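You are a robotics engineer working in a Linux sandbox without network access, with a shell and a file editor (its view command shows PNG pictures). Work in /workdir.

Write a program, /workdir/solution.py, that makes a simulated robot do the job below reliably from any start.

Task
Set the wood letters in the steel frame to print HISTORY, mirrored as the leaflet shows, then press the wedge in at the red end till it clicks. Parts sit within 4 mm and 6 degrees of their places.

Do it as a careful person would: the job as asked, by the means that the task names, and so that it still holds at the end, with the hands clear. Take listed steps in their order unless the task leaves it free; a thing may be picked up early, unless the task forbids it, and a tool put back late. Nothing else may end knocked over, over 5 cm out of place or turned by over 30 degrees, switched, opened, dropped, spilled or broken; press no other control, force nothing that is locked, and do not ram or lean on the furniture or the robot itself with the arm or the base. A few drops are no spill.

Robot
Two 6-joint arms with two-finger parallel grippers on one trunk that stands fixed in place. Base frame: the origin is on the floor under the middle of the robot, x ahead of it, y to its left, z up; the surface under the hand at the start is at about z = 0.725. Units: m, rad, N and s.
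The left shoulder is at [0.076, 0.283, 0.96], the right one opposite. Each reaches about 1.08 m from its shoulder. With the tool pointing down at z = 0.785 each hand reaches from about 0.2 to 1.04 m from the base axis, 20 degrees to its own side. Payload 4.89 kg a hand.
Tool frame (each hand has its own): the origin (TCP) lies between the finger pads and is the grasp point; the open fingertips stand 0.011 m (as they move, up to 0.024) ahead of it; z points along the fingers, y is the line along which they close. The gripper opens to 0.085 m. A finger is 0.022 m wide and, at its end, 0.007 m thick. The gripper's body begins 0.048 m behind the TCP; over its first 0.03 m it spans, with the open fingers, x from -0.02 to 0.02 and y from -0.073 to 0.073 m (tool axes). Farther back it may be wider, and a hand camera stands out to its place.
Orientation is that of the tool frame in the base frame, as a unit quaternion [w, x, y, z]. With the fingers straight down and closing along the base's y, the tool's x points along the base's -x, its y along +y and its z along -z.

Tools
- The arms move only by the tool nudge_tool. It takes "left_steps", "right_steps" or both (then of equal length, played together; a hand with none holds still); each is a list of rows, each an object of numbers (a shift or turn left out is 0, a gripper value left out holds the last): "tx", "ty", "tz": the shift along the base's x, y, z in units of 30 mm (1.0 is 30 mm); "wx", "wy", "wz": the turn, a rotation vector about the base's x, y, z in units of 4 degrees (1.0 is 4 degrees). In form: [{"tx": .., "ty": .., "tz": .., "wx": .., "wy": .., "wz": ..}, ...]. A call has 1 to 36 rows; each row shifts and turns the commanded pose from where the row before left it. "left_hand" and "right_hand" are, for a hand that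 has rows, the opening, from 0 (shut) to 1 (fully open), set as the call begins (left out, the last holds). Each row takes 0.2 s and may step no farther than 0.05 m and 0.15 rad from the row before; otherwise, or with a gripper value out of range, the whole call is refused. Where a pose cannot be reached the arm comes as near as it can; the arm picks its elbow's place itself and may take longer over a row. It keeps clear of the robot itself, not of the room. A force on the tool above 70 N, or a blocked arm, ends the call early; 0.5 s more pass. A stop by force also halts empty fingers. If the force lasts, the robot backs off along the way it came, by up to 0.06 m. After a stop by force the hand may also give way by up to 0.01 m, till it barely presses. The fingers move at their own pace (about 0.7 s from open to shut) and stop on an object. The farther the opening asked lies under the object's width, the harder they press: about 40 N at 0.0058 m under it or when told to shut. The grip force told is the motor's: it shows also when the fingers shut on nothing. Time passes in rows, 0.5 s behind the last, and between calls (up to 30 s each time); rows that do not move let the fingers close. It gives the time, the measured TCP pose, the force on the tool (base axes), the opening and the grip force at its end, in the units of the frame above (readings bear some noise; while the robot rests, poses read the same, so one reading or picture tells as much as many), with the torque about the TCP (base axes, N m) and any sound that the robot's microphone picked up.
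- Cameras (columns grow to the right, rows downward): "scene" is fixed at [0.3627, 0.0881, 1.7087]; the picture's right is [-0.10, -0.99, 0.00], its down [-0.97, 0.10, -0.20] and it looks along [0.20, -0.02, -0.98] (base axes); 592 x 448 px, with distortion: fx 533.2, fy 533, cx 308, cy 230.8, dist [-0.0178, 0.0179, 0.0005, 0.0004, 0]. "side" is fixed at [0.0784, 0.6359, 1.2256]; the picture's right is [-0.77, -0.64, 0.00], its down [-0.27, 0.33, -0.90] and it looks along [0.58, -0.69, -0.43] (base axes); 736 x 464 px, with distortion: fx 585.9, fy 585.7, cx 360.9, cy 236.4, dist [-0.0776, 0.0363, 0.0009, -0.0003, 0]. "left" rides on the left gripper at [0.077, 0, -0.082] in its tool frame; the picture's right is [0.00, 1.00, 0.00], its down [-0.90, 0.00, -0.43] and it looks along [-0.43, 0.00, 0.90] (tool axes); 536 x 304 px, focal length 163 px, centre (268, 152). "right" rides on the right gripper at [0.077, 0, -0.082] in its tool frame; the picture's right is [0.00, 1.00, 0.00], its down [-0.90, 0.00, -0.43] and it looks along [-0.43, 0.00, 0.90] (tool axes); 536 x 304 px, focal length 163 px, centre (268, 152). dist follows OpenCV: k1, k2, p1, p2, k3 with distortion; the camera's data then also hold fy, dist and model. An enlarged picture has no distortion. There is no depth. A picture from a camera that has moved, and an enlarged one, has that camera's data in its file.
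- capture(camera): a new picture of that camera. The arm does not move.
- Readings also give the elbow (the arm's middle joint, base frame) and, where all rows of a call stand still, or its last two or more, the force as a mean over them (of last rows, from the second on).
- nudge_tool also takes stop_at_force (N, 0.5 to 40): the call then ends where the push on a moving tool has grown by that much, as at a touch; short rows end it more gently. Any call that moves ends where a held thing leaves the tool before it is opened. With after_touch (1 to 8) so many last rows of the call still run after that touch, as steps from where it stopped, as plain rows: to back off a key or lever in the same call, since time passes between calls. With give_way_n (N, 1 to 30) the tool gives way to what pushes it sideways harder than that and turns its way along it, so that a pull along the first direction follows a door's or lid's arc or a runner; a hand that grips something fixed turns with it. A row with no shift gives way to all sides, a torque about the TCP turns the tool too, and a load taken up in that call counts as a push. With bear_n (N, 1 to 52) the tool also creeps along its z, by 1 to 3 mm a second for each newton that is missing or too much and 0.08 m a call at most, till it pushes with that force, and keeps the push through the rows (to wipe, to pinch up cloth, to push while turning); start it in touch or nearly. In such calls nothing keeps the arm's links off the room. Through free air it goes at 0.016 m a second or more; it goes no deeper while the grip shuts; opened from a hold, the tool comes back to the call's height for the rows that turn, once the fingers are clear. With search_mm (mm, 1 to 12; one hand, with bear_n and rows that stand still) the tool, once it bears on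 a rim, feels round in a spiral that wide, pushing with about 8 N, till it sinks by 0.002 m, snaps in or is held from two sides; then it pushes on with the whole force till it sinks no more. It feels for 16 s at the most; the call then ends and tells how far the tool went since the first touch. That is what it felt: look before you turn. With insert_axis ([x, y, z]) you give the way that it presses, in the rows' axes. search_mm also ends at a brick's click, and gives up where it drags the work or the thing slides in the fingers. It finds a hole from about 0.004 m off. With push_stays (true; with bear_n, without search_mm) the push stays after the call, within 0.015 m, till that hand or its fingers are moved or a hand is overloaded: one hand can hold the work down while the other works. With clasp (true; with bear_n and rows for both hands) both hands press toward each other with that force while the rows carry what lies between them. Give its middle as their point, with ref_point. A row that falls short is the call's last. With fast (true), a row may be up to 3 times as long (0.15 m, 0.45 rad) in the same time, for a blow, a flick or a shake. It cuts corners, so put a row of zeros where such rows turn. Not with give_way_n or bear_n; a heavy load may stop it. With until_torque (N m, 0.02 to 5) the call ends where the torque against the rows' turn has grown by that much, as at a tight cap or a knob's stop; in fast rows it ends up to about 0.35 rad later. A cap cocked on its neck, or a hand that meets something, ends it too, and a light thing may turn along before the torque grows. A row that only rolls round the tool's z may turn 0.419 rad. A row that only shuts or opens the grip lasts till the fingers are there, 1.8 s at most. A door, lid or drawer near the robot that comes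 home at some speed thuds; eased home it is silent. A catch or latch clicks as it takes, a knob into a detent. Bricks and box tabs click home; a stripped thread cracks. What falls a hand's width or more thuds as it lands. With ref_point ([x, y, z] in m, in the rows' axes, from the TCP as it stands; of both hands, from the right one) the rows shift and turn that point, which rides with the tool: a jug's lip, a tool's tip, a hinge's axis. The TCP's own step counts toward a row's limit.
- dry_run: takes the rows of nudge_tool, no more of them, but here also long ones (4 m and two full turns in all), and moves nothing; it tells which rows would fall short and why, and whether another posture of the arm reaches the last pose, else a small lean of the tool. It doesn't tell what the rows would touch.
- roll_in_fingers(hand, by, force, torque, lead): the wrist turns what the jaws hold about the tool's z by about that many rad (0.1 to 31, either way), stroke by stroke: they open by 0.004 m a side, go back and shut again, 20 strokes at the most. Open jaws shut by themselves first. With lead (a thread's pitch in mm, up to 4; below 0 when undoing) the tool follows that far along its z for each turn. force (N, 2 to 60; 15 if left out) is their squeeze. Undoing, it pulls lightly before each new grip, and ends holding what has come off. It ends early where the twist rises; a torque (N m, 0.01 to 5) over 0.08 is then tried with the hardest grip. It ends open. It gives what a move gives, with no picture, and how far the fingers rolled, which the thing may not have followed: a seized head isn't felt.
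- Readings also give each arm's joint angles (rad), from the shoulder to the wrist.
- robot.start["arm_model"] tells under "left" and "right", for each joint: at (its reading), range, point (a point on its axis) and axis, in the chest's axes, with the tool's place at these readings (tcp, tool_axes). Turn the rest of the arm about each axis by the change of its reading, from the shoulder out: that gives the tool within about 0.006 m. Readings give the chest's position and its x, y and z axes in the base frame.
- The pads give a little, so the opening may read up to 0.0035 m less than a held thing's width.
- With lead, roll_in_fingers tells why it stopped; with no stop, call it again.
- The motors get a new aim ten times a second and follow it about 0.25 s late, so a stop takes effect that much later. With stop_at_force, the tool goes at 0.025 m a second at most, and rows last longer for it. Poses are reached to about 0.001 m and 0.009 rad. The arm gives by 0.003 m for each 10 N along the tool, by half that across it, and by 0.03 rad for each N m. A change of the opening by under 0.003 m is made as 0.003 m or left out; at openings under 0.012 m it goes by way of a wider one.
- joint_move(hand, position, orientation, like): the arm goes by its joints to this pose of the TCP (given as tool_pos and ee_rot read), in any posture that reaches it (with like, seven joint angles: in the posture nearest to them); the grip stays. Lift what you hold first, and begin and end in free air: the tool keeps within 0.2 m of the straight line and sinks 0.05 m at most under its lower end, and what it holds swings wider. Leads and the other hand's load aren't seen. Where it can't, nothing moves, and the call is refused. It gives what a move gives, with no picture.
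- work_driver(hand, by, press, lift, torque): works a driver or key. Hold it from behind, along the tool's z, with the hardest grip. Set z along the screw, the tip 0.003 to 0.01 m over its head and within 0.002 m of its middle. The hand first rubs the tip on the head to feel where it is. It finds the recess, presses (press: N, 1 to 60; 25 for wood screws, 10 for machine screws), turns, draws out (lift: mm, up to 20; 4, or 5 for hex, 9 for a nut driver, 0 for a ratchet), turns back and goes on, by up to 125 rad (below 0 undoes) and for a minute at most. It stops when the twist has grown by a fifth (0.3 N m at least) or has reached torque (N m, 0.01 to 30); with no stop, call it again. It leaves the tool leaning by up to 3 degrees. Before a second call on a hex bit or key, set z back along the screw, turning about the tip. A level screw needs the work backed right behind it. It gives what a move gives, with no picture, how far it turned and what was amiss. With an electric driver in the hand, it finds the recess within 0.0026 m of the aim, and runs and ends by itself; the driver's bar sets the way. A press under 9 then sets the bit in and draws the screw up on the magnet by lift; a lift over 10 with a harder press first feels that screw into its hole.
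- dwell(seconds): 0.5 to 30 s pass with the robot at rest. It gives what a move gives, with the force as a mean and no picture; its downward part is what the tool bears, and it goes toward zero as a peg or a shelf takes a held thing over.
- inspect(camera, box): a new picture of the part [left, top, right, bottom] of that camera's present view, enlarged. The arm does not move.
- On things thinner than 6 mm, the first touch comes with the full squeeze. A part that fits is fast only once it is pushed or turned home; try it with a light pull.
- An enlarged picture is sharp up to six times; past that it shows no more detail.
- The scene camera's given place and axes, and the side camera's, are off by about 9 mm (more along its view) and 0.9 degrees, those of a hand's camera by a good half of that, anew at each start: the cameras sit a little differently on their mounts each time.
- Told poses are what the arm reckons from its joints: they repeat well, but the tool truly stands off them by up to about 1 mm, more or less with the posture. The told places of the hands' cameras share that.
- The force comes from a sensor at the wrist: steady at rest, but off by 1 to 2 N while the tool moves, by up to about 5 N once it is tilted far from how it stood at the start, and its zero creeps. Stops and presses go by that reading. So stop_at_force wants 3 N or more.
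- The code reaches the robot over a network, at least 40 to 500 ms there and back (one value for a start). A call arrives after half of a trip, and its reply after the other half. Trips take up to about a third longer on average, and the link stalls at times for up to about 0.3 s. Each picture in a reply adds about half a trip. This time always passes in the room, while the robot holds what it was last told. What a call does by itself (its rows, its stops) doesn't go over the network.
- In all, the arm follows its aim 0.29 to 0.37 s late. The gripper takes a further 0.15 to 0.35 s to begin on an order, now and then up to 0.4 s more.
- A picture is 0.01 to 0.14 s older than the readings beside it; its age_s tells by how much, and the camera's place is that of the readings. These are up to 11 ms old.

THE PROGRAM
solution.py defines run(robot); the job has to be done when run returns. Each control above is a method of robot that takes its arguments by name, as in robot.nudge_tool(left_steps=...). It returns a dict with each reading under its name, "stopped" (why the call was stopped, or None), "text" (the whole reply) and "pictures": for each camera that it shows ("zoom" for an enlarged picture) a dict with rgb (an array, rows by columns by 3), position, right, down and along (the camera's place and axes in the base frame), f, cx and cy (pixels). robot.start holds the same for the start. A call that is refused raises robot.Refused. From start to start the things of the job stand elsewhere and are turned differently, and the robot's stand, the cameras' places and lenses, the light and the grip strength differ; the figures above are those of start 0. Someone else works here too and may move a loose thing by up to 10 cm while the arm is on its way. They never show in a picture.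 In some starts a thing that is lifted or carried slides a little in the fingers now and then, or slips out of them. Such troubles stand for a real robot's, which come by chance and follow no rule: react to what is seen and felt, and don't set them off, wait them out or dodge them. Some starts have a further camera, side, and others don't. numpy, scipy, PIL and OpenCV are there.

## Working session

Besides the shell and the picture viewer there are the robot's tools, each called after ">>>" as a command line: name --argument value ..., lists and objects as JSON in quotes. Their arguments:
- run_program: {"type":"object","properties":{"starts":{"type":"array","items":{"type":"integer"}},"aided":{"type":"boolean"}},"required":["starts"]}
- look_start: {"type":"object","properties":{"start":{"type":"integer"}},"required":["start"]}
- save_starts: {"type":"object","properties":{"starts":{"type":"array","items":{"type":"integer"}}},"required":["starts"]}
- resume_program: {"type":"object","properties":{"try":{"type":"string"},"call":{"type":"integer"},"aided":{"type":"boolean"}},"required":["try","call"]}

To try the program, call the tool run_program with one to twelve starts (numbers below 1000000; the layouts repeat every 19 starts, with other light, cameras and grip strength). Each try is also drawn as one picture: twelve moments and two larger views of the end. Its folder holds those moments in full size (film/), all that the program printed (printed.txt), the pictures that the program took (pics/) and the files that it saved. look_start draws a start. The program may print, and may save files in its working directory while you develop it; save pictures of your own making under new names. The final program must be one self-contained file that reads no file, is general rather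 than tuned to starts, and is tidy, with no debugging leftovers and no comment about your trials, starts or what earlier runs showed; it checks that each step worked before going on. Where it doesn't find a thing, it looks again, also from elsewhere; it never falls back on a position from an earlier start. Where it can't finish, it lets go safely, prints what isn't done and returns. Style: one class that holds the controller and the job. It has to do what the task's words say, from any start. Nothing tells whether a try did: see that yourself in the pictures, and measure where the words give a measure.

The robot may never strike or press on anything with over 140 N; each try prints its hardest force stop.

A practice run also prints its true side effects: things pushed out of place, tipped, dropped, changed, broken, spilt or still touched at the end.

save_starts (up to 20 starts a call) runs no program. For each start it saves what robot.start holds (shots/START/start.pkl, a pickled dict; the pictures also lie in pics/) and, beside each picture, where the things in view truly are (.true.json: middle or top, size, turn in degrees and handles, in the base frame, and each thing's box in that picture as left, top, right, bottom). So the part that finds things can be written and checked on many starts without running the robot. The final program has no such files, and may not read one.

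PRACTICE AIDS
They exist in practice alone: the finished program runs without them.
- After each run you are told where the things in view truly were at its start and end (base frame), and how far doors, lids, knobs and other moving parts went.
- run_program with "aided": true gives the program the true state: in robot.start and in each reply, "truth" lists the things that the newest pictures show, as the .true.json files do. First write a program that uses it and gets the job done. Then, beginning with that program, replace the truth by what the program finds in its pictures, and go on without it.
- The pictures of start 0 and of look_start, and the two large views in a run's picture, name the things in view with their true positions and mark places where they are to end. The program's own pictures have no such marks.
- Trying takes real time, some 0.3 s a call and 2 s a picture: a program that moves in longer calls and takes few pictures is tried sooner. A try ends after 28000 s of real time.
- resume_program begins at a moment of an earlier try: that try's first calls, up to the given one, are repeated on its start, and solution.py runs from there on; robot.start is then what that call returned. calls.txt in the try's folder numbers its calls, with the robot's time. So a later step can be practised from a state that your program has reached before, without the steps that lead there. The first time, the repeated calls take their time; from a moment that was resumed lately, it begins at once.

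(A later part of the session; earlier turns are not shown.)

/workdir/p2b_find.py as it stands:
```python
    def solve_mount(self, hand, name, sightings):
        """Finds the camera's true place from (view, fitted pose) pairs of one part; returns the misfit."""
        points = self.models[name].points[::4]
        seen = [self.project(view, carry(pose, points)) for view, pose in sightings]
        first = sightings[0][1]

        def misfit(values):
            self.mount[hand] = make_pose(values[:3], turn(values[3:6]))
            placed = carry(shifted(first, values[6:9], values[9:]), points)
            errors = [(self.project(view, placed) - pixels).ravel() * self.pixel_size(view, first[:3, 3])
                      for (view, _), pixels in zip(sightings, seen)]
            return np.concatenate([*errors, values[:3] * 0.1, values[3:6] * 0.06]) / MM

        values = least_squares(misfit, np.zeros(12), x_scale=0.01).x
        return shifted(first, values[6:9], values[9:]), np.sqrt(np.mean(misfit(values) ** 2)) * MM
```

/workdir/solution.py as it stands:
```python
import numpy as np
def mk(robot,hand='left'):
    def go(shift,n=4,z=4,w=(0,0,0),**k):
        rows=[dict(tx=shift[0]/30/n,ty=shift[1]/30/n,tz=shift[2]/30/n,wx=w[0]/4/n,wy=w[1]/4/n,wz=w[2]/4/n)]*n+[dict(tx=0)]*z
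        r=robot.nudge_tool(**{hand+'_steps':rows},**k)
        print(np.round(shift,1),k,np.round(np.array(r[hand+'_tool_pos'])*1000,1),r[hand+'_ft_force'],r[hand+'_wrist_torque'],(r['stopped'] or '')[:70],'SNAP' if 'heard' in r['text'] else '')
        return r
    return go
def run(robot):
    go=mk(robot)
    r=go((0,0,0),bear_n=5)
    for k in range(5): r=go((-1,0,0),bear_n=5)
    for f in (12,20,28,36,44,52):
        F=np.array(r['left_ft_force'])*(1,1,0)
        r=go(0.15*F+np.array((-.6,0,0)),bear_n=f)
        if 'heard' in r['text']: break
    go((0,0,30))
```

```bash
cd /workdir && ls && cat build.sh && wc -l p*.py
```

```text
build.sh
c12.npy
col.py
dev.py
dev1.py
dev2.py
dev3.py
ed.py
l1.py
l2.py
l3.py
meas.py
meas2.py
meas3.py
mont.py
off.py
p1_head.py
p2_see.py
p2b_find.py
p2c_study.py
p2d_survey.py
p3_move.py
p4_job.py
p5_run.py
pics
runs
shots
show.py
solution.py
start0
t1.py
t10.py
t2.py
t3.py
t4.py
t5.py
t6.py
t7.py
t8.py
t9.py
tr.py
w1.py
w2.py
w3.py
w4.py
xp.py
#!/bin/bash
# build.sh [extra files]: concatenates the parts into solution.py
cd /workdir; cat p1_head.py p2_see.py p2b_find.py p2c_study.py p2d_survey.py p3_move.py p4_job.py $(ls p5_run.py 2>/dev/null) "$@" > solution.py; python -m pyflakes solution.py 2>/dev/null; python -c "import solution"
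  319 p1_head.py
  242 p2_see.py
   16 p2b_find.py
  107 p2c_study.py
  128 p2d_survey.py
  109 p3_move.py
  365 p4_job.py
    2 p5_run.py
 1288 total
```

```bash
cd /workdir && cat p1_head.py p2_see.py
```

```text
"""Sets the wood letters HISTORY in the steel frame and locks them with the red wedge.

Everything is measured with the hand cameras, by fitting edge models of the parts to enlarged
pictures. Poses are 4 x 4 matrices in the base frame; units are m, rad and N.
"""
import re
from functools import lru_cache
from itertools import product
from types import SimpleNamespace

import cv2
import numpy as np
from scipy.optimize import least_squares
from scipy.spatial.transform import Rotation

MM = 0.001
DEG = np.pi / 180
X, Y, Z = np.eye(3)

# A part's origin is the middle of its body; x runs along the line of type, y to the head of the
# letter and z out of its face.
WORD = "HISTORY"
WEDGE = "wedge"
PARTS = (*WORD, WEDGE)
WIDTH = {name: mm * MM for name, mm in zip(PARTS, (32, 18, 24, 26, 34, 30, 28, 20))}
LENGTH, BODY, RELIEF = 40 * MM, 20 * MM, 3 * MM
REVERSIBLE = ("H", "I", "S", "O", WEDGE)

# The frame's origin is under the middle of its slot; the red end lies toward -x.
FRAME = "frame"
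SLOT = np.array([107.3, 20.45]) * MM
OUTSIDE = SLOT + 16 * MM
FLOOR, RIM = 4 * MM, 14 * MM
STRIPE = np.array([[-120.6, -33.6], [-110.4, 33.6]]) * MM
PATCH = np.array([[-106.9, -20.0], [-86.9, 20.0]]) * MM

DESK, BOARD = 0.725, 0.731
TRAY_HEIGHT, LEAFLET_SLOPE = 45 * MM, 63 * DEG
WORK_AREA = np.array([[0.30, -0.56], [0.86, 0.56]])
OVERVIEWS = ((0.64, 0.18, 8 * DEG), (0.55, 0.09, 16 * DEG), (0.66, 0.29, 4 * DEG), (0.58, 0.24, 12 * DEG))  # x, y, tilt
MOST_STEPS = 45

SIDE = {"left": 1, "right": -1}
FULL_OPENING = 0.085
PAD_WIDTH = 22 * MM
TRAVEL_HEIGHT = 0.815
PARKING = np.array([0.40, 0.48, 0.95])
WRIST_LINK, WRIST_TO_TCP, ARM_STRETCH, TWIST_LIMIT = 0.1, 0.242, 0.80, 2.95
TIP_OVER_FOOT = 12 * MM         # keeps the fingers above the frame's rim
ENOUGH_ROOM, AMPLE_ROOM = 2.5 * MM, 5 * MM
SIDE_GIVE = 0.17 * MM           # per newton across the tool
ROW_SHIFT, ROW_TURN, ROWS_PER_CALL = 30 * MM, 4 * DEG, 36

# Pictures are held as (log brightness, log red/green, log blue/green). These mixtures of the three
# rise across the outline of a letter's inked face, and into red paint.
OFF_INK = np.array([0.35, 1.0, -1.0], np.float32)
REDNESS = np.array([0.0, 1.0, 1.0], np.float32)
PLAIN_EDGE, INK_EDGE, RED_EDGE = range(3)

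# The share of a model's edges that a picture has to bear out, and how far a fit may stray (m, rad).
GOOD_FIT = {**dict.fromkeys(WORD, 0.6), WEDGE: 0.48, FRAME: 0.45}
FAIR_FIT = {name: share - 0.08 for name, share in GOOD_FIT.items()}     # enough where the thing is expected
ANY_WAY = (0.01, 0.01, 0.01, 0.3, 0.3, 0.3)
LEVEL_ONLY = (1e-3, 1e-3, 1e-6, 1e-5, 1e-5, 0.02)
BETWEEN_PADS = (0.01, 0.01, 0.01, 1e-5, 0.3, 1e-5)


class Setback(Exception):
    """A step has failed in a way that a new look and a new attempt can mend."""


class Unfinished(Exception):
    """The job cannot be carried on."""


def make_pose(position=(0, 0, 0), axes=np.eye(3)):
    pose = np.eye(4)
    pose[:3, :3], pose[:3, 3] = axes, position
    return pose


def turn(vector):
    return Rotation.from_rotvec(vector).as_matrix()


def turn_between(start, end):
    """The rotation vector that takes one pose's axes to another's."""
    return Rotation.from_matrix(end[:3, :3] @ start[:3, :3].T).as_rotvec()


def swing(start, end):
    """The shortest rotation vector that takes one direction to another."""
    axis = np.cross(start, end)
    return axis / max(np.linalg.norm(axis), 1e-9) * np.arctan2(np.linalg.norm(axis), start @ end)


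def shifted(pose, shift=(0, 0, 0), rotation=(0, 0, 0)):
    """The pose shifted, and turned about its own origin, in base axes."""
    return make_pose(pose[:3, 3] + shift, turn(rotation) @ pose[:3, :3])


def carry(pose, points):
    return points @ pose[:3, :3].T + pose[:3, 3]


def wrap(angle):
    return (angle + np.pi) % (2 * np.pi) - np.pi


def heading(pose):
    return np.arctan2(pose[1, 0], pose[0, 0])


def pointing_down(yaw, tilt=0.0):
    """Tool axes with the fingers down; a positive tilt lifts the camera."""
    return turn(yaw * Z) @ np.diag([-1.0, 1.0, -1.0]) @ turn(tilt * Y)


def grid(*axes):
    return np.stack(np.meshgrid(*axes, indexing="ij"), -1).reshape(-1, len(axes)).astype(float)


def spread(limit, step):
    count = int(limit / step + 1e-6)
    return np.arange(-count, count + 1) * step


def rectangle(low, high):
    return [(low[0], low[1]), (high[0], low[1]), (high[0], high[1]), (low[0], high[1])]


def box(low, high):
    """A box as its pose and its half sizes."""
    low, high = np.array(low, float), np.array(high, float)
    return make_pose((low + high) / 2), np.abs(high - low) / 2


def box_distance(points, solid):
    """How far each point lies outside the box; negative inside it."""
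    pose, half = solid
    over = np.abs((points - pose[:3, 3]) @ pose[:3, :3]) - half
    return np.linalg.norm(np.maximum(over, 0), axis=-1) + np.minimum(over.max(-1), 0)


def box_points(solids):
    """Points spread through the boxes, their corners among them."""
    return np.concatenate([carry(pose, grid(*(np.linspace(-h, h, min(int(h / (3 * MM)) + 2, 7)) for h in half)))
                           for pose, half in solids])


def hidden(points, eye, solids):
    """Which points have one of the boxes between them and the eye."""
    result = np.zeros(len(points), bool)
    for pose, half in solids:
        start = (points - pose[:3, 3]) @ pose[:3, :3]
        way = (eye - points) @ pose[:3, :3] + 1e-12
        ends = (-half - start) / way, (half - start) / way
        enter, leave = np.minimum(*ends).max(1), np.maximum(*ends).min(1)
        result |= (enter < leave) & (leave > 0) & (enter < 1)
    return result


def glyph_outlines(letter):
    """The outlines of a letter's mirrored face, each running with the ink on its left."""
    def arc(centre, radii, first, last):
        angles = np.radians(np.linspace(first, last, abs(last - first) // 15 + 1))
        return [tuple(p) for p in centre + radii * np.c_[np.cos(angles), np.sin(angles)]]

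    def with_half_turn(points):
        return points + [(-x, -y) for x, y in points]

    def with_mirror(points):
        return points + [(-x, y) for x, y in points[::-1]]

    outlines = {
        "H": [with_mirror([(8, -3.25), (8, -18), (14.5, -18), (14.5, 18), (8, 18), (8, 3.25)])],
        "I": [with_mirror([(7.5, -18), (7.5, -11.5), (3.25, -11.5), (3.25, 11.5), (7.5, 11.5), (7.5, 18)])],
        "S": [with_half_turn(arc((0, 7.375), (10.5, 10.625), -90, 160) + arc((0, 7.375), (4, 4.125), 160, -90))],
        "T": [with_mirror([(3.25, -18), (3.25, 11.5), (11.5, 11.5), (11.5, 18)])],
        "O": [with_half_turn(arc((0, 4), (15.5, 14), 0, 180)), with_half_turn(arc((0, 4), (9, 7.5), 180, 0))],
        "R": [[(-13.5, -18), (-6, -18), (1.9, -4.5), (7, -4.5), (7, -18), (13.5, -18), (13.5, 18)]
              + arc((-2.25, 6.75), (11.25, 11.25), 90, 253),
              [(7, 11.5), (7, 2)] + arc((-2.25, 6.75), (4.75, 4.75), 270, 90)],
        "Y": [with_mirror([(3.25, -18), (3.25, -3), (12.75, 18), (5.6, 18), (0, 5.5)])],
    }
    return [np.array(outline) * MM for outline in outlines[letter]]


def edge_points(start, end, face, other_face, kind, spacing):
    """Rows of (point, direction, the normals of the two faces that meet there, kind of edge)."""
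    length = np.linalg.norm(end - start)
    count = int(round(length / spacing))
    return [np.r_[start + (end - start) * (k + 0.5) / count, (end - start) / length, face, other_face, kind]
            for k in range(count)]


def outline_edges(outline, height, kind=PLAIN_EDGE, spacing=2 * MM):
    """Edge points round a level outline that faces up."""
    corners = np.c_[outline, np.full(len(outline), height)]
    rows = []
    for start, end in zip(corners, np.roll(corners, -1, 0)):
        if np.any(start != end):
            outward = np.cross(end - start, Z) / np.linalg.norm(end - start)
            rows += edge_points(start, end, Z, outward, kind, spacing)
    return rows


def body_edges(levels, spacing=3 * MM):
    """Edge points of a body that is given by its half width, half length and z at each level, from the foot up."""
    rings = np.array([[(*corner, z) for corner in rectangle((-x, -y), (x, y))] for x, y, z in levels])
    sides, rises = np.roll(rings, -1, 1) - rings, np.diff(rings, axis=0)
    flanks = np.cross(sides[:-1], rises)
    flanks /= np.linalg.norm(flanks, axis=2, keepdims=True)
    faces = np.concatenate([[[-Z] * 4], flanks, [[Z] * 4]])
    rows = []
    for level, k in product(range(len(rings)), range(4)):
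        corner = rings[level, k]
        rows += edge_points(corner, corner + sides[level, k], *faces[level:level + 2, k], PLAIN_EDGE, spacing)
        if level < len(rises):
            rows += edge_points(corner, corner + rises[level, k], *flanks[level, [k - 1, k]], PLAIN_EDGE, spacing)
    return rows


def build_model(name):
    """The edges of a part or of the frame, and the boxes that it fills."""
    if name == FRAME:
        rows = outline_edges(rectangle(*STRIPE), RIM, RED_EDGE)
        rows += [row for row in outline_edges(rectangle(*PATCH), FLOOR, RED_EDGE) if row[9] > 0.5]
        for half, height, sense in ((OUTSIDE, RIM - MM, 1), (OUTSIDE - MM, RIM, 1),
                                    (SLOT + 1.5 * MM, RIM, -1), (SLOT, RIM - 1.5 * MM, -1)):
            rows += outline_edges(rectangle(-half, half)[::sense], height, spacing=4 * MM)
        solids = [box((*-OUTSIDE, 0), (*OUTSIDE, FLOOR)),
                  box((-OUTSIDE[0] - 16 * MM, -13 * MM, 0), (-OUTSIDE[0], 13 * MM, 9 * MM))]
        for sign in (-1, 1):
            solids += [box((-OUTSIDE[0], sign * SLOT[1], 0), (OUTSIDE[0], sign * OUTSIDE[1], RIM)),
                       box((sign * SLOT[0], -OUTSIDE[1], 0), (sign * OUTSIDE[0], OUTSIDE[1], RIM))]
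        cores = [(pose, half - 1.6 * MM) for pose, half in solids]
    else:
        half = size_of(name) / 2
        if name == WEDGE:
            levels = (7, 18.6, -10.3), (10.1, 20.2, -3.3), (10.1, 20.2, 9.2), (9.3, 19.4, 10.3)
            rows = body_edges(np.array(levels) * MM)
            solids, cores = [box(-half, half)], []
        else:
            rows = body_edges([half * (1, 1, -1), half])
            for outline in glyph_outlines(name):
                rows += outline_edges(outline, BODY / 2 + RELIEF, INK_EDGE, 1.5 * MM)
            solids, cores = [box(-half, half + RELIEF * Z)], [box(0.3 * MM - half, half - 0.3 * MM)]
    rows = np.array(rows)
    return SimpleNamespace(points=rows[:, :3], along=rows[:, 3:6], face=rows[:, 6:9], other_face=rows[:, 9:12],
                           kind=rows[:, 12].astype(int), solids=solids, cores=cores)


def paint(outlines, low, high, pixel):
    """A picture of filled outlines over a rectangle, with x along its columns and y along its rows."""
    size = np.round((np.array(high) - low) / pixel).astype(int)
    corner = (np.array(low) + high - size * pixel) / 2
    fine = np.zeros(size[::-1] * 8, np.float32)
    cv2.fillPoly(fine, [np.round((np.array(o) - corner) / pixel * 8).astype(np.int32) for o in outlines], 1)
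    return cv2.GaussianBlur(cv2.resize(fine, tuple(size.tolist()), interpolation=cv2.INTER_AREA), (0, 0), 0.7)


def best_fit(fits):
    return max(fits, key=lambda fit: fit[1])


def size_of(name):
    return np.array([WIDTH[name], LENGTH, BODY])


def axis_up(pose):
    """The part's own axis that points most nearly up."""
    index = np.abs(pose[2, :3]).argmax()
    return np.eye(3)[index] * np.sign(pose[2, index])


def resting(name, place, up, yaw, level=BOARD):
    """The pose of a part that rests on a level surface with this axis of its own up."""
    axes = turn(yaw * Z) @ turn(swing(up, Z) if up[2] > -1 else np.pi * Y)
    return make_pose((*place[:2], level + np.abs(up) @ size_of(name) / 2), axes)


def leaning(poses, angle):
    """Each pose as it is, and tipped by the angle over each of its four sides."""
    axes = (0 * X, X, -X, Y, -Y, Z, -Z) if angle else (0 * X,)
    return [pose @ make_pose(axes=turn(angle * axis)) for pose in poses for axis in axes if not axis @ axis_up(pose)]


def make_grasp(name, up, closing, tip, lean=0.0, drawback=0.0):
    """A hold on a part, in its own axes: the fingers come from `up`, lean about `closing` and end at `tip`."""
    ahead, width = turn(lean * closing) @ -up, np.abs(closing) @ size_of(name)
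    axes = np.column_stack([np.cross(closing, ahead), closing, ahead])
    tool = make_pose(tip - ahead * tip_reach(width), axes)
    return SimpleNamespace(tool=tool, grip=np.linalg.inv(tool), width=width, drawback=drawback)


def tip_reach(opening):
    """How far the fingertips stand ahead of the TCP."""
    return np.interp(opening, (0, 0.025, 0.04, 0.051, 0.07, 0.085), (23.7, 23.6, 22.0, 20.4, 16.0, 10.6)) * MM


def hand_solids(opening):
    """Boxes that enclose the gripper, its camera and the wrist, in the tool frame; the fingers come first."""
    tip, inner, solids = tip_reach(opening), opening / 2, []
    for half_width, thickness, first, last in ((11, 7, 0, 38), (9, 14, 8, 45), (14, 22, 40, 70)):
        for sign in (-1, 1):
            solids.append(box((-half_width * MM, sign * inner, tip - last * MM),
                              (half_width * MM, sign * (inner + thickness * MM), tip - first * MM)))
    span = 0.062 + 0.011 * opening / FULL_OPENING
    return solids + [box((-0.02, -span, -0.078), (0.02, span, -0.048)),
                     box((-0.04, -0.045, -0.28), (0.04, 0.045, -0.078)),
                     box((0.058, -0.022, -0.122), (0.104, 0.022, -0.074))]


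@lru_cache(maxsize=None)
def hand_points(opening):
    return box_points(hand_solids(opening))


class Typesetter:
    """The controller and the job."""

    def __init__(self, robot):
        self.robot = robot
        self.reading = robot.start
        self.models = {name: build_model(name) for name in (*PARTS, FRAME)}
        self.lens, self.mount, self.aim, self.shoulder = {}, {}, {}, {}
        for hand in SIDE:
            picture, arm = robot.start["pictures"][hand], robot.start["arm_model"][hand]
            self.lens[hand] = SimpleNamespace(
                f=picture["f"], centre=np.array([picture["cx"], picture["cy"]]),
                size=np.array(picture["rgb"].shape[1::-1]),
                on_tool=np.linalg.inv(self.tool(hand)) @ self.told_camera(picture))
            self.mount[hand] = np.eye(4)    # the camera's true place, seen from its told one
            self.aim[hand] = self.tool(hand)
            pivot = np.array(arm["point"][0])
            self.shoulder[hand] = (pivot + robot.start["chest position"], (arm["tcp"] - pivot) @ arm["axis"][1])
        self.calibrated = set()
        self.moves_reckoned = dict.fromkeys(SIDE, 1)
        self.overviews = {}
        self.furniture = []     # boxes round the leaflet, the tray and the paper racks
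        self.bumps = []         # boxes where the fingers met something that was not seen
        self.poses = {}         # where the frame and the loose parts are
        self.sightings = {}     # the views that each loose part's pose rests on
        self.seated = {}        # where the set parts are, in the frame's own axes
        self.held = None        # the part in a hand: name, hand, width and pose in the tool frame
        self.unchecked = None   # a part that has to be looked for, and where
        self.doubt_frame = False
        self.clicked = False

    # ---------------------------------------------------------------- what is where

    def pose_of(self, name):
        if self.held and self.held.name == name:
            return self.tool(self.held.hand) @ self.held.grip
        if name in self.seated and FRAME in self.poses:
            return self.poses[FRAME] @ self.seated[name]
        return self.poses.get(name)

    def solids(self, without=()):
        """The boxes filled by the frame and the parts."""
        return [(self.pose_of(name) @ pose, half) for name, model in self.models.items()
                if name not in without and self.pose_of(name) is not None for pose, half in model.solids]

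    # ---------------------------------------------------------------- pictures

    @staticmethod
    def told_camera(picture):
        axes = np.column_stack([picture["right"], picture["down"], picture["along"]])
        return make_pose(picture["position"], Rotation.from_matrix(axes).as_matrix())

    def snap(self, hand, centre, half_height):
        """An enlarged picture of a part of a hand camera's view, given in shares of the view's size."""
        size = self.lens[hand].size
        half = size * np.clip(half_height, 1 / 12, 1 / 2)
        centre = np.clip(size * centre, half, size - half)
        corners = [int(round(value)) for value in (*(centre - half), *(centre + half))]
        return self.develop(hand, self.robot.inspect(camera=hand, box=corners)["pictures"]["zoom"])

    def develop(self, hand, picture):
        red, green, blue = cv2.split(np.log(cv2.GaussianBlur(picture["rgb"].astype(np.float32), (0, 0), 1) + 8))
        tool = self.tool(hand)
        return SimpleNamespace(
            hand=hand, told=self.told_camera(picture), f=picture["f"], size=np.array(red.shape[::-1]),
            centre=np.array([picture["cx"], picture["cy"]]),
            colour=np.dstack([(red + green + blue) / 3, red - green, blue - green]),
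            fingers=[(tool @ pose, half) for pose, half in hand_solids(self.opening(hand))[:7]])

    def look(self, hand, point, radius):
        """An enlarged picture of what lies within the radius round the point."""
        lens = self.lens[hand]
        seen = carry(np.linalg.inv(self.tool(hand) @ lens.on_tool @ self.mount[hand]), point)
        scale = lens.f / max(seen[2], 0.01)
        return self.snap(hand, (lens.centre + scale * seen[:2]) / lens.size, scale * radius / lens.size[1])

    def camera(self, view):
        return view.told @ self.mount[view.hand]

    def project(self, view, points):
        camera = self.camera(view)
        seen = (points - camera[:3, 3]) @ camera[:3, :3]
        return view.centre + view.f * seen[..., :2] / np.maximum(seen[..., 2:], 0.01)

    def pixel_size(self, view, point):
        camera = self.camera(view)
        return (point - camera[:3, 3]) @ camera[:3, 2] / view.f

    @staticmethod
    def sample(image, pixels):
        """The image's values at a table of pixel positions; zero outside it."""
        return np.concatenate([cv2.remap(image, rows.astype(np.float32), None, cv2.INTER_LINEAR)
                               for rows in np.array_split(pixels, len(pixels) // 30000 + 1)])

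    def plan_view(self, view, image, height, pixel, yaw=0.0):
        """The image as it lies on a level plane, with each pixel's place and whether it was seen."""
        axes = turn(yaw * Z)[:2, :2]
        corners = np.array(rectangle(*WORK_AREA)) @ axes
        steps = [np.arange(low, high, pixel) for low, high in zip(corners.min(0), corners.max(0))]
        places = np.dstack(np.meshgrid(*steps)) @ axes.T
        pixels = self.project(view, np.dstack([places, np.full(places.shape[:2], height)]))
        seen = np.all((pixels > 0) & (pixels < view.size - 1) & (places > WORK_AREA[0]) & (places < WORK_AREA[1]), 2)
        return self.sample(image, pixels), places, seen

    # ---------------------------------------------------------------- fitting the models

    def find_edges(self, name, view, pose, reach):
        """For each visible point of the model, the edges that cross its normal within the reach."""
        model, eye = self.models[name], self.camera(view)[:3, 3]
        points = carry(pose, model.points)
        toward = (eye - points) @ pose[:3, :3]
        toward /= np.linalg.norm(toward, axis=1)[:, None]
        facing, other_facing = (model.face * toward).sum(1), (model.other_face * toward).sum(1)
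        pixels = self.project(view, points)
        visible = (np.maximum(facing, other_facing) > 0.1) & np.all((pixels > 4) & (pixels < view.size - 5), 1)
        others = [(place, half - 0.8 * MM) for place, half in self.solids((name, *self.seated) if name == FRAME
                                                                          else (name,))]
        if name == FRAME:
            others += [(pose @ self.seated[part] @ place, half) for part in self.seated
                       for place, half in self.models[part].solids]
        others += [(pose @ place, half) for place, half in model.cores] + view.fingers
        visible[visible] = ~hidden(points[visible], eye, others)
        if visible.sum() < 8:
            return None

        points, pixels = points[visible], pixels[visible]
        along = self.project(view, points + 0.1 * MM * model.along[visible] @ pose[:3, :3].T) - pixels
        along /= np.linalg.norm(along, axis=1)[:, None]
        outward = np.c_[-along[:, 1], along[:, 0]]
        scale = self.pixel_size(view, points.mean(0))
        span = int(reach / scale) + 4
        offsets = np.arange(-span, span + 1)
        lines = np.clip(pixels[:, None] + offsets[:, None] * outward[:, None], 2, view.size - 3)
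        profile = np.mean([self.sample(view.colour, lines + k * along[:, None]) for k in (-2, 0, 2)], 0)
        slope = np.gradient(profile, axis=1)

        kind = np.where(facing > 0.2, model.kind, PLAIN_EDGE)[visible]
        strength = np.linalg.norm(slope, axis=2) / 0.025
        strength[kind == INK_EDGE] = slope[kind == INK_EDGE] @ OFF_INK / 0.04
        strength[kind == RED_EDGE] = slope[kind == RED_EDGE] @ -REDNESS / 0.03
        before, peak, after = strength[:, :-2], strength[:, 1:-1], strength[:, 2:]
        is_peak = (peak > before) & (peak >= after) & (peak > 0.4)
        bend = np.minimum(before - 2 * peak + after, -1e-6)
        return SimpleNamespace(
            view=view, points=model.points[visible], pixels=pixels, outward=outward, scale=scale, kind=kind,
            offset=offsets[1:-1] + is_peak * (before - after) / (2 * bend),
            weight=is_peak * peak ** 2 / (1 + peak ** 2))

    def pull(self, edges, pose, blur):
        """Each point's distance to the edges near it (pixels), their weight, and how the pose moves it."""
        points = carry(pose, edges.points)
        pixels = self.project(edges.view, points)
        gaps = edges.offset - ((pixels - edges.pixels) * edges.outward).sum(1)[:, None]
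        weights = edges.weight * np.exp(-0.5 * (gaps / max(blur / edges.scale, 1.0)) ** 2)
        total = weights.sum(1)
        rates = np.column_stack([((self.project(edges.view, points + 1e-5 * axis) - pixels) * edges.outward).sum(1)
                                 for axis in (X, Y, Z)]) / 1e-5
        return ((weights * gaps).sum(1) / (total + 1e-9), np.minimum(total, 1),
                np.c_[rates, np.cross(points - pose[:3, 3], rates)])

    def fit(self, name, views, guess, reach=3 * MM, freedom=ANY_WAY, axes=np.eye(3)):
        """The pose near the guess that lays the model on the views' edges, and the share of it that they bear out."""
        root = np.kron(np.eye(2), axes) / freedom
        pose, stiffness = guess, root @ root.T
        for blur in (reach / 2, reach / 4, 0.4 * MM, 0.25 * MM):
            found = [edges for view in views if (edges := self.find_edges(name, view, pose, 3 * blur))]
            if not found:
                return guess, 0.0
            for _ in range(6):
                matrix = stiffness.copy()
                vector = stiffness @ np.r_[guess[:3, 3] - pose[:3, 3], turn_between(pose, guess)]
                for edges in found:
                    gaps, weights, rates = self.pull(edges, pose, blur)
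                    weights = weights * np.where(edges.kind == PLAIN_EDGE, 0.4, 1) / (1 + blur / edges.scale) ** 2
                    matrix += rates.T @ (rates * weights[:, None])
                    vector += rates.T @ (gaps * weights)
                step = np.linalg.solve(matrix, vector)
                pose = shifted(pose, step[:3], step[3:])
        support = np.concatenate([self.pull(edges, pose, 0.3 * MM)[1] for edges in found])
        return pose, support.sum() / (len(support) + 10)

    def edge_field(self, view, blur):
        """The strength and doubled direction of a view's edges, smeared over so many pixels."""
        across, down = (cv2.Sobel(view.colour, -1, *order, scale=1 / 8) for order in ((1, 0), (0, 1)))
        xx, xy, yy = (across * across).sum(2), (across * down).sum(2), (down * down).sum(2)
        field = np.dstack([xx - yy, 2 * xy]) / (xx + yy + 0.04 ** 2)[..., None]
        return cv2.GaussianBlur(field, (0, 0), blur)

    def search(self, name, views, guesses, shifts, step, tries=4, wary=False, **options):
        """Tries every guess at every shift against the views' edges, and fits the most promising.

        A wary search gives no credit to a pose that is not plausible.
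        """
        model = self.models[name]
        pick = slice(None, None, len(model.points) // 120 + 1)
        fields = [self.edge_field(view, max(0.5 * step / self.pixel_size(view, guesses[0][:3, 3]), 1))
                  for view in views]
        ranked = []
        for guess in guesses:
            points = carry(guess, model.points[pick])
            votes, count = np.zeros(len(shifts)), 10
            for view, field in zip(views, fields):
                toward = (self.camera(view)[:3, 3] - points) @ guess[:3, :3]
                visible = (model.face[pick] * toward).sum(1) > 0
                visible |= (model.kind[pick] == PLAIN_EDGE) & ((model.other_face[pick] * toward).sum(1) > 0)
                if not visible.any():
                    continue
                ahead = points[visible] + 0.1 * MM * model.along[pick][visible] @ guess[:3, :3].T
                along = self.project(view, ahead) - self.project(view, points[visible])
                doubled = 2 * np.arctan2(along[:, 1], along[:, 0])
                values = self.sample(field, self.project(view, points[visible] + shifts[:, None]))
                votes -= values[..., 0] @ np.cos(doubled) + values[..., 1] @ np.sin(doubled)
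                count += visible.sum()
            ranked.append((votes.max() / count, shifted(guess, shifts[votes.argmax()])))
        ranked.sort(key=lambda entry: -entry[0])
        fits = [self.fit(name, views, pose, reach=max(step, 2 * MM), **options) for _, pose in ranked[:tries]]
        return best_fit((pose, 0.0 if wary and not self.plausible(name, views, pose) else score) for pose, score in fits)

    def match_patterns(self, view, image, height, patterns, pixel=1.5 * MM):
        """Where each pattern lies best on a level plane, as (correlation, name, pose)."""
        if not patterns:
            return []
        image = cv2.GaussianBlur(image, (0, 0), max(0.4 * pixel / self.pixel_size(view, [*WORK_AREA.mean(0), height]), 0.3))
        matches = []
        for yaw in np.arange(0, np.pi, 7.5 * DEG):
            plan, places, seen = self.plan_view(view, image, height, pixel, yaw)
            plan += np.random.default_rng(0).normal(0, 0.03, plan.shape).astype(np.float32)
            for (name, shape), half_turns in product(patterns.items(), (0, 1)):
                if half_turns and name in REVERSIBLE:
                    continue
                pattern = np.rot90(paint(*shape, pixel), 2 * half_turns).copy()
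                scores = cv2.matchTemplate(plan, pattern, cv2.TM_CCOEFF_NORMED)
                rows, columns = pattern.shape
                scores *= seen[rows // 2:, columns // 2:][:scores.shape[0], :scores.shape[1]]
                for _ in range(3):
                    _, score, _, (column, row) = cv2.minMaxLoc(scores)
                    middle = (places[row, column] + places[row + rows - 1, column + columns - 1]) / 2
                    pose = make_pose((*middle, height), turn((yaw + half_turns * np.pi) * Z))
                    matches.append((score, name, pose @ make_pose((*-np.add(*shape[1:]) / 2, 0))))
                    cv2.circle(scores, (column, row), int(0.025 / pixel), 0, -1)
        return matches
```

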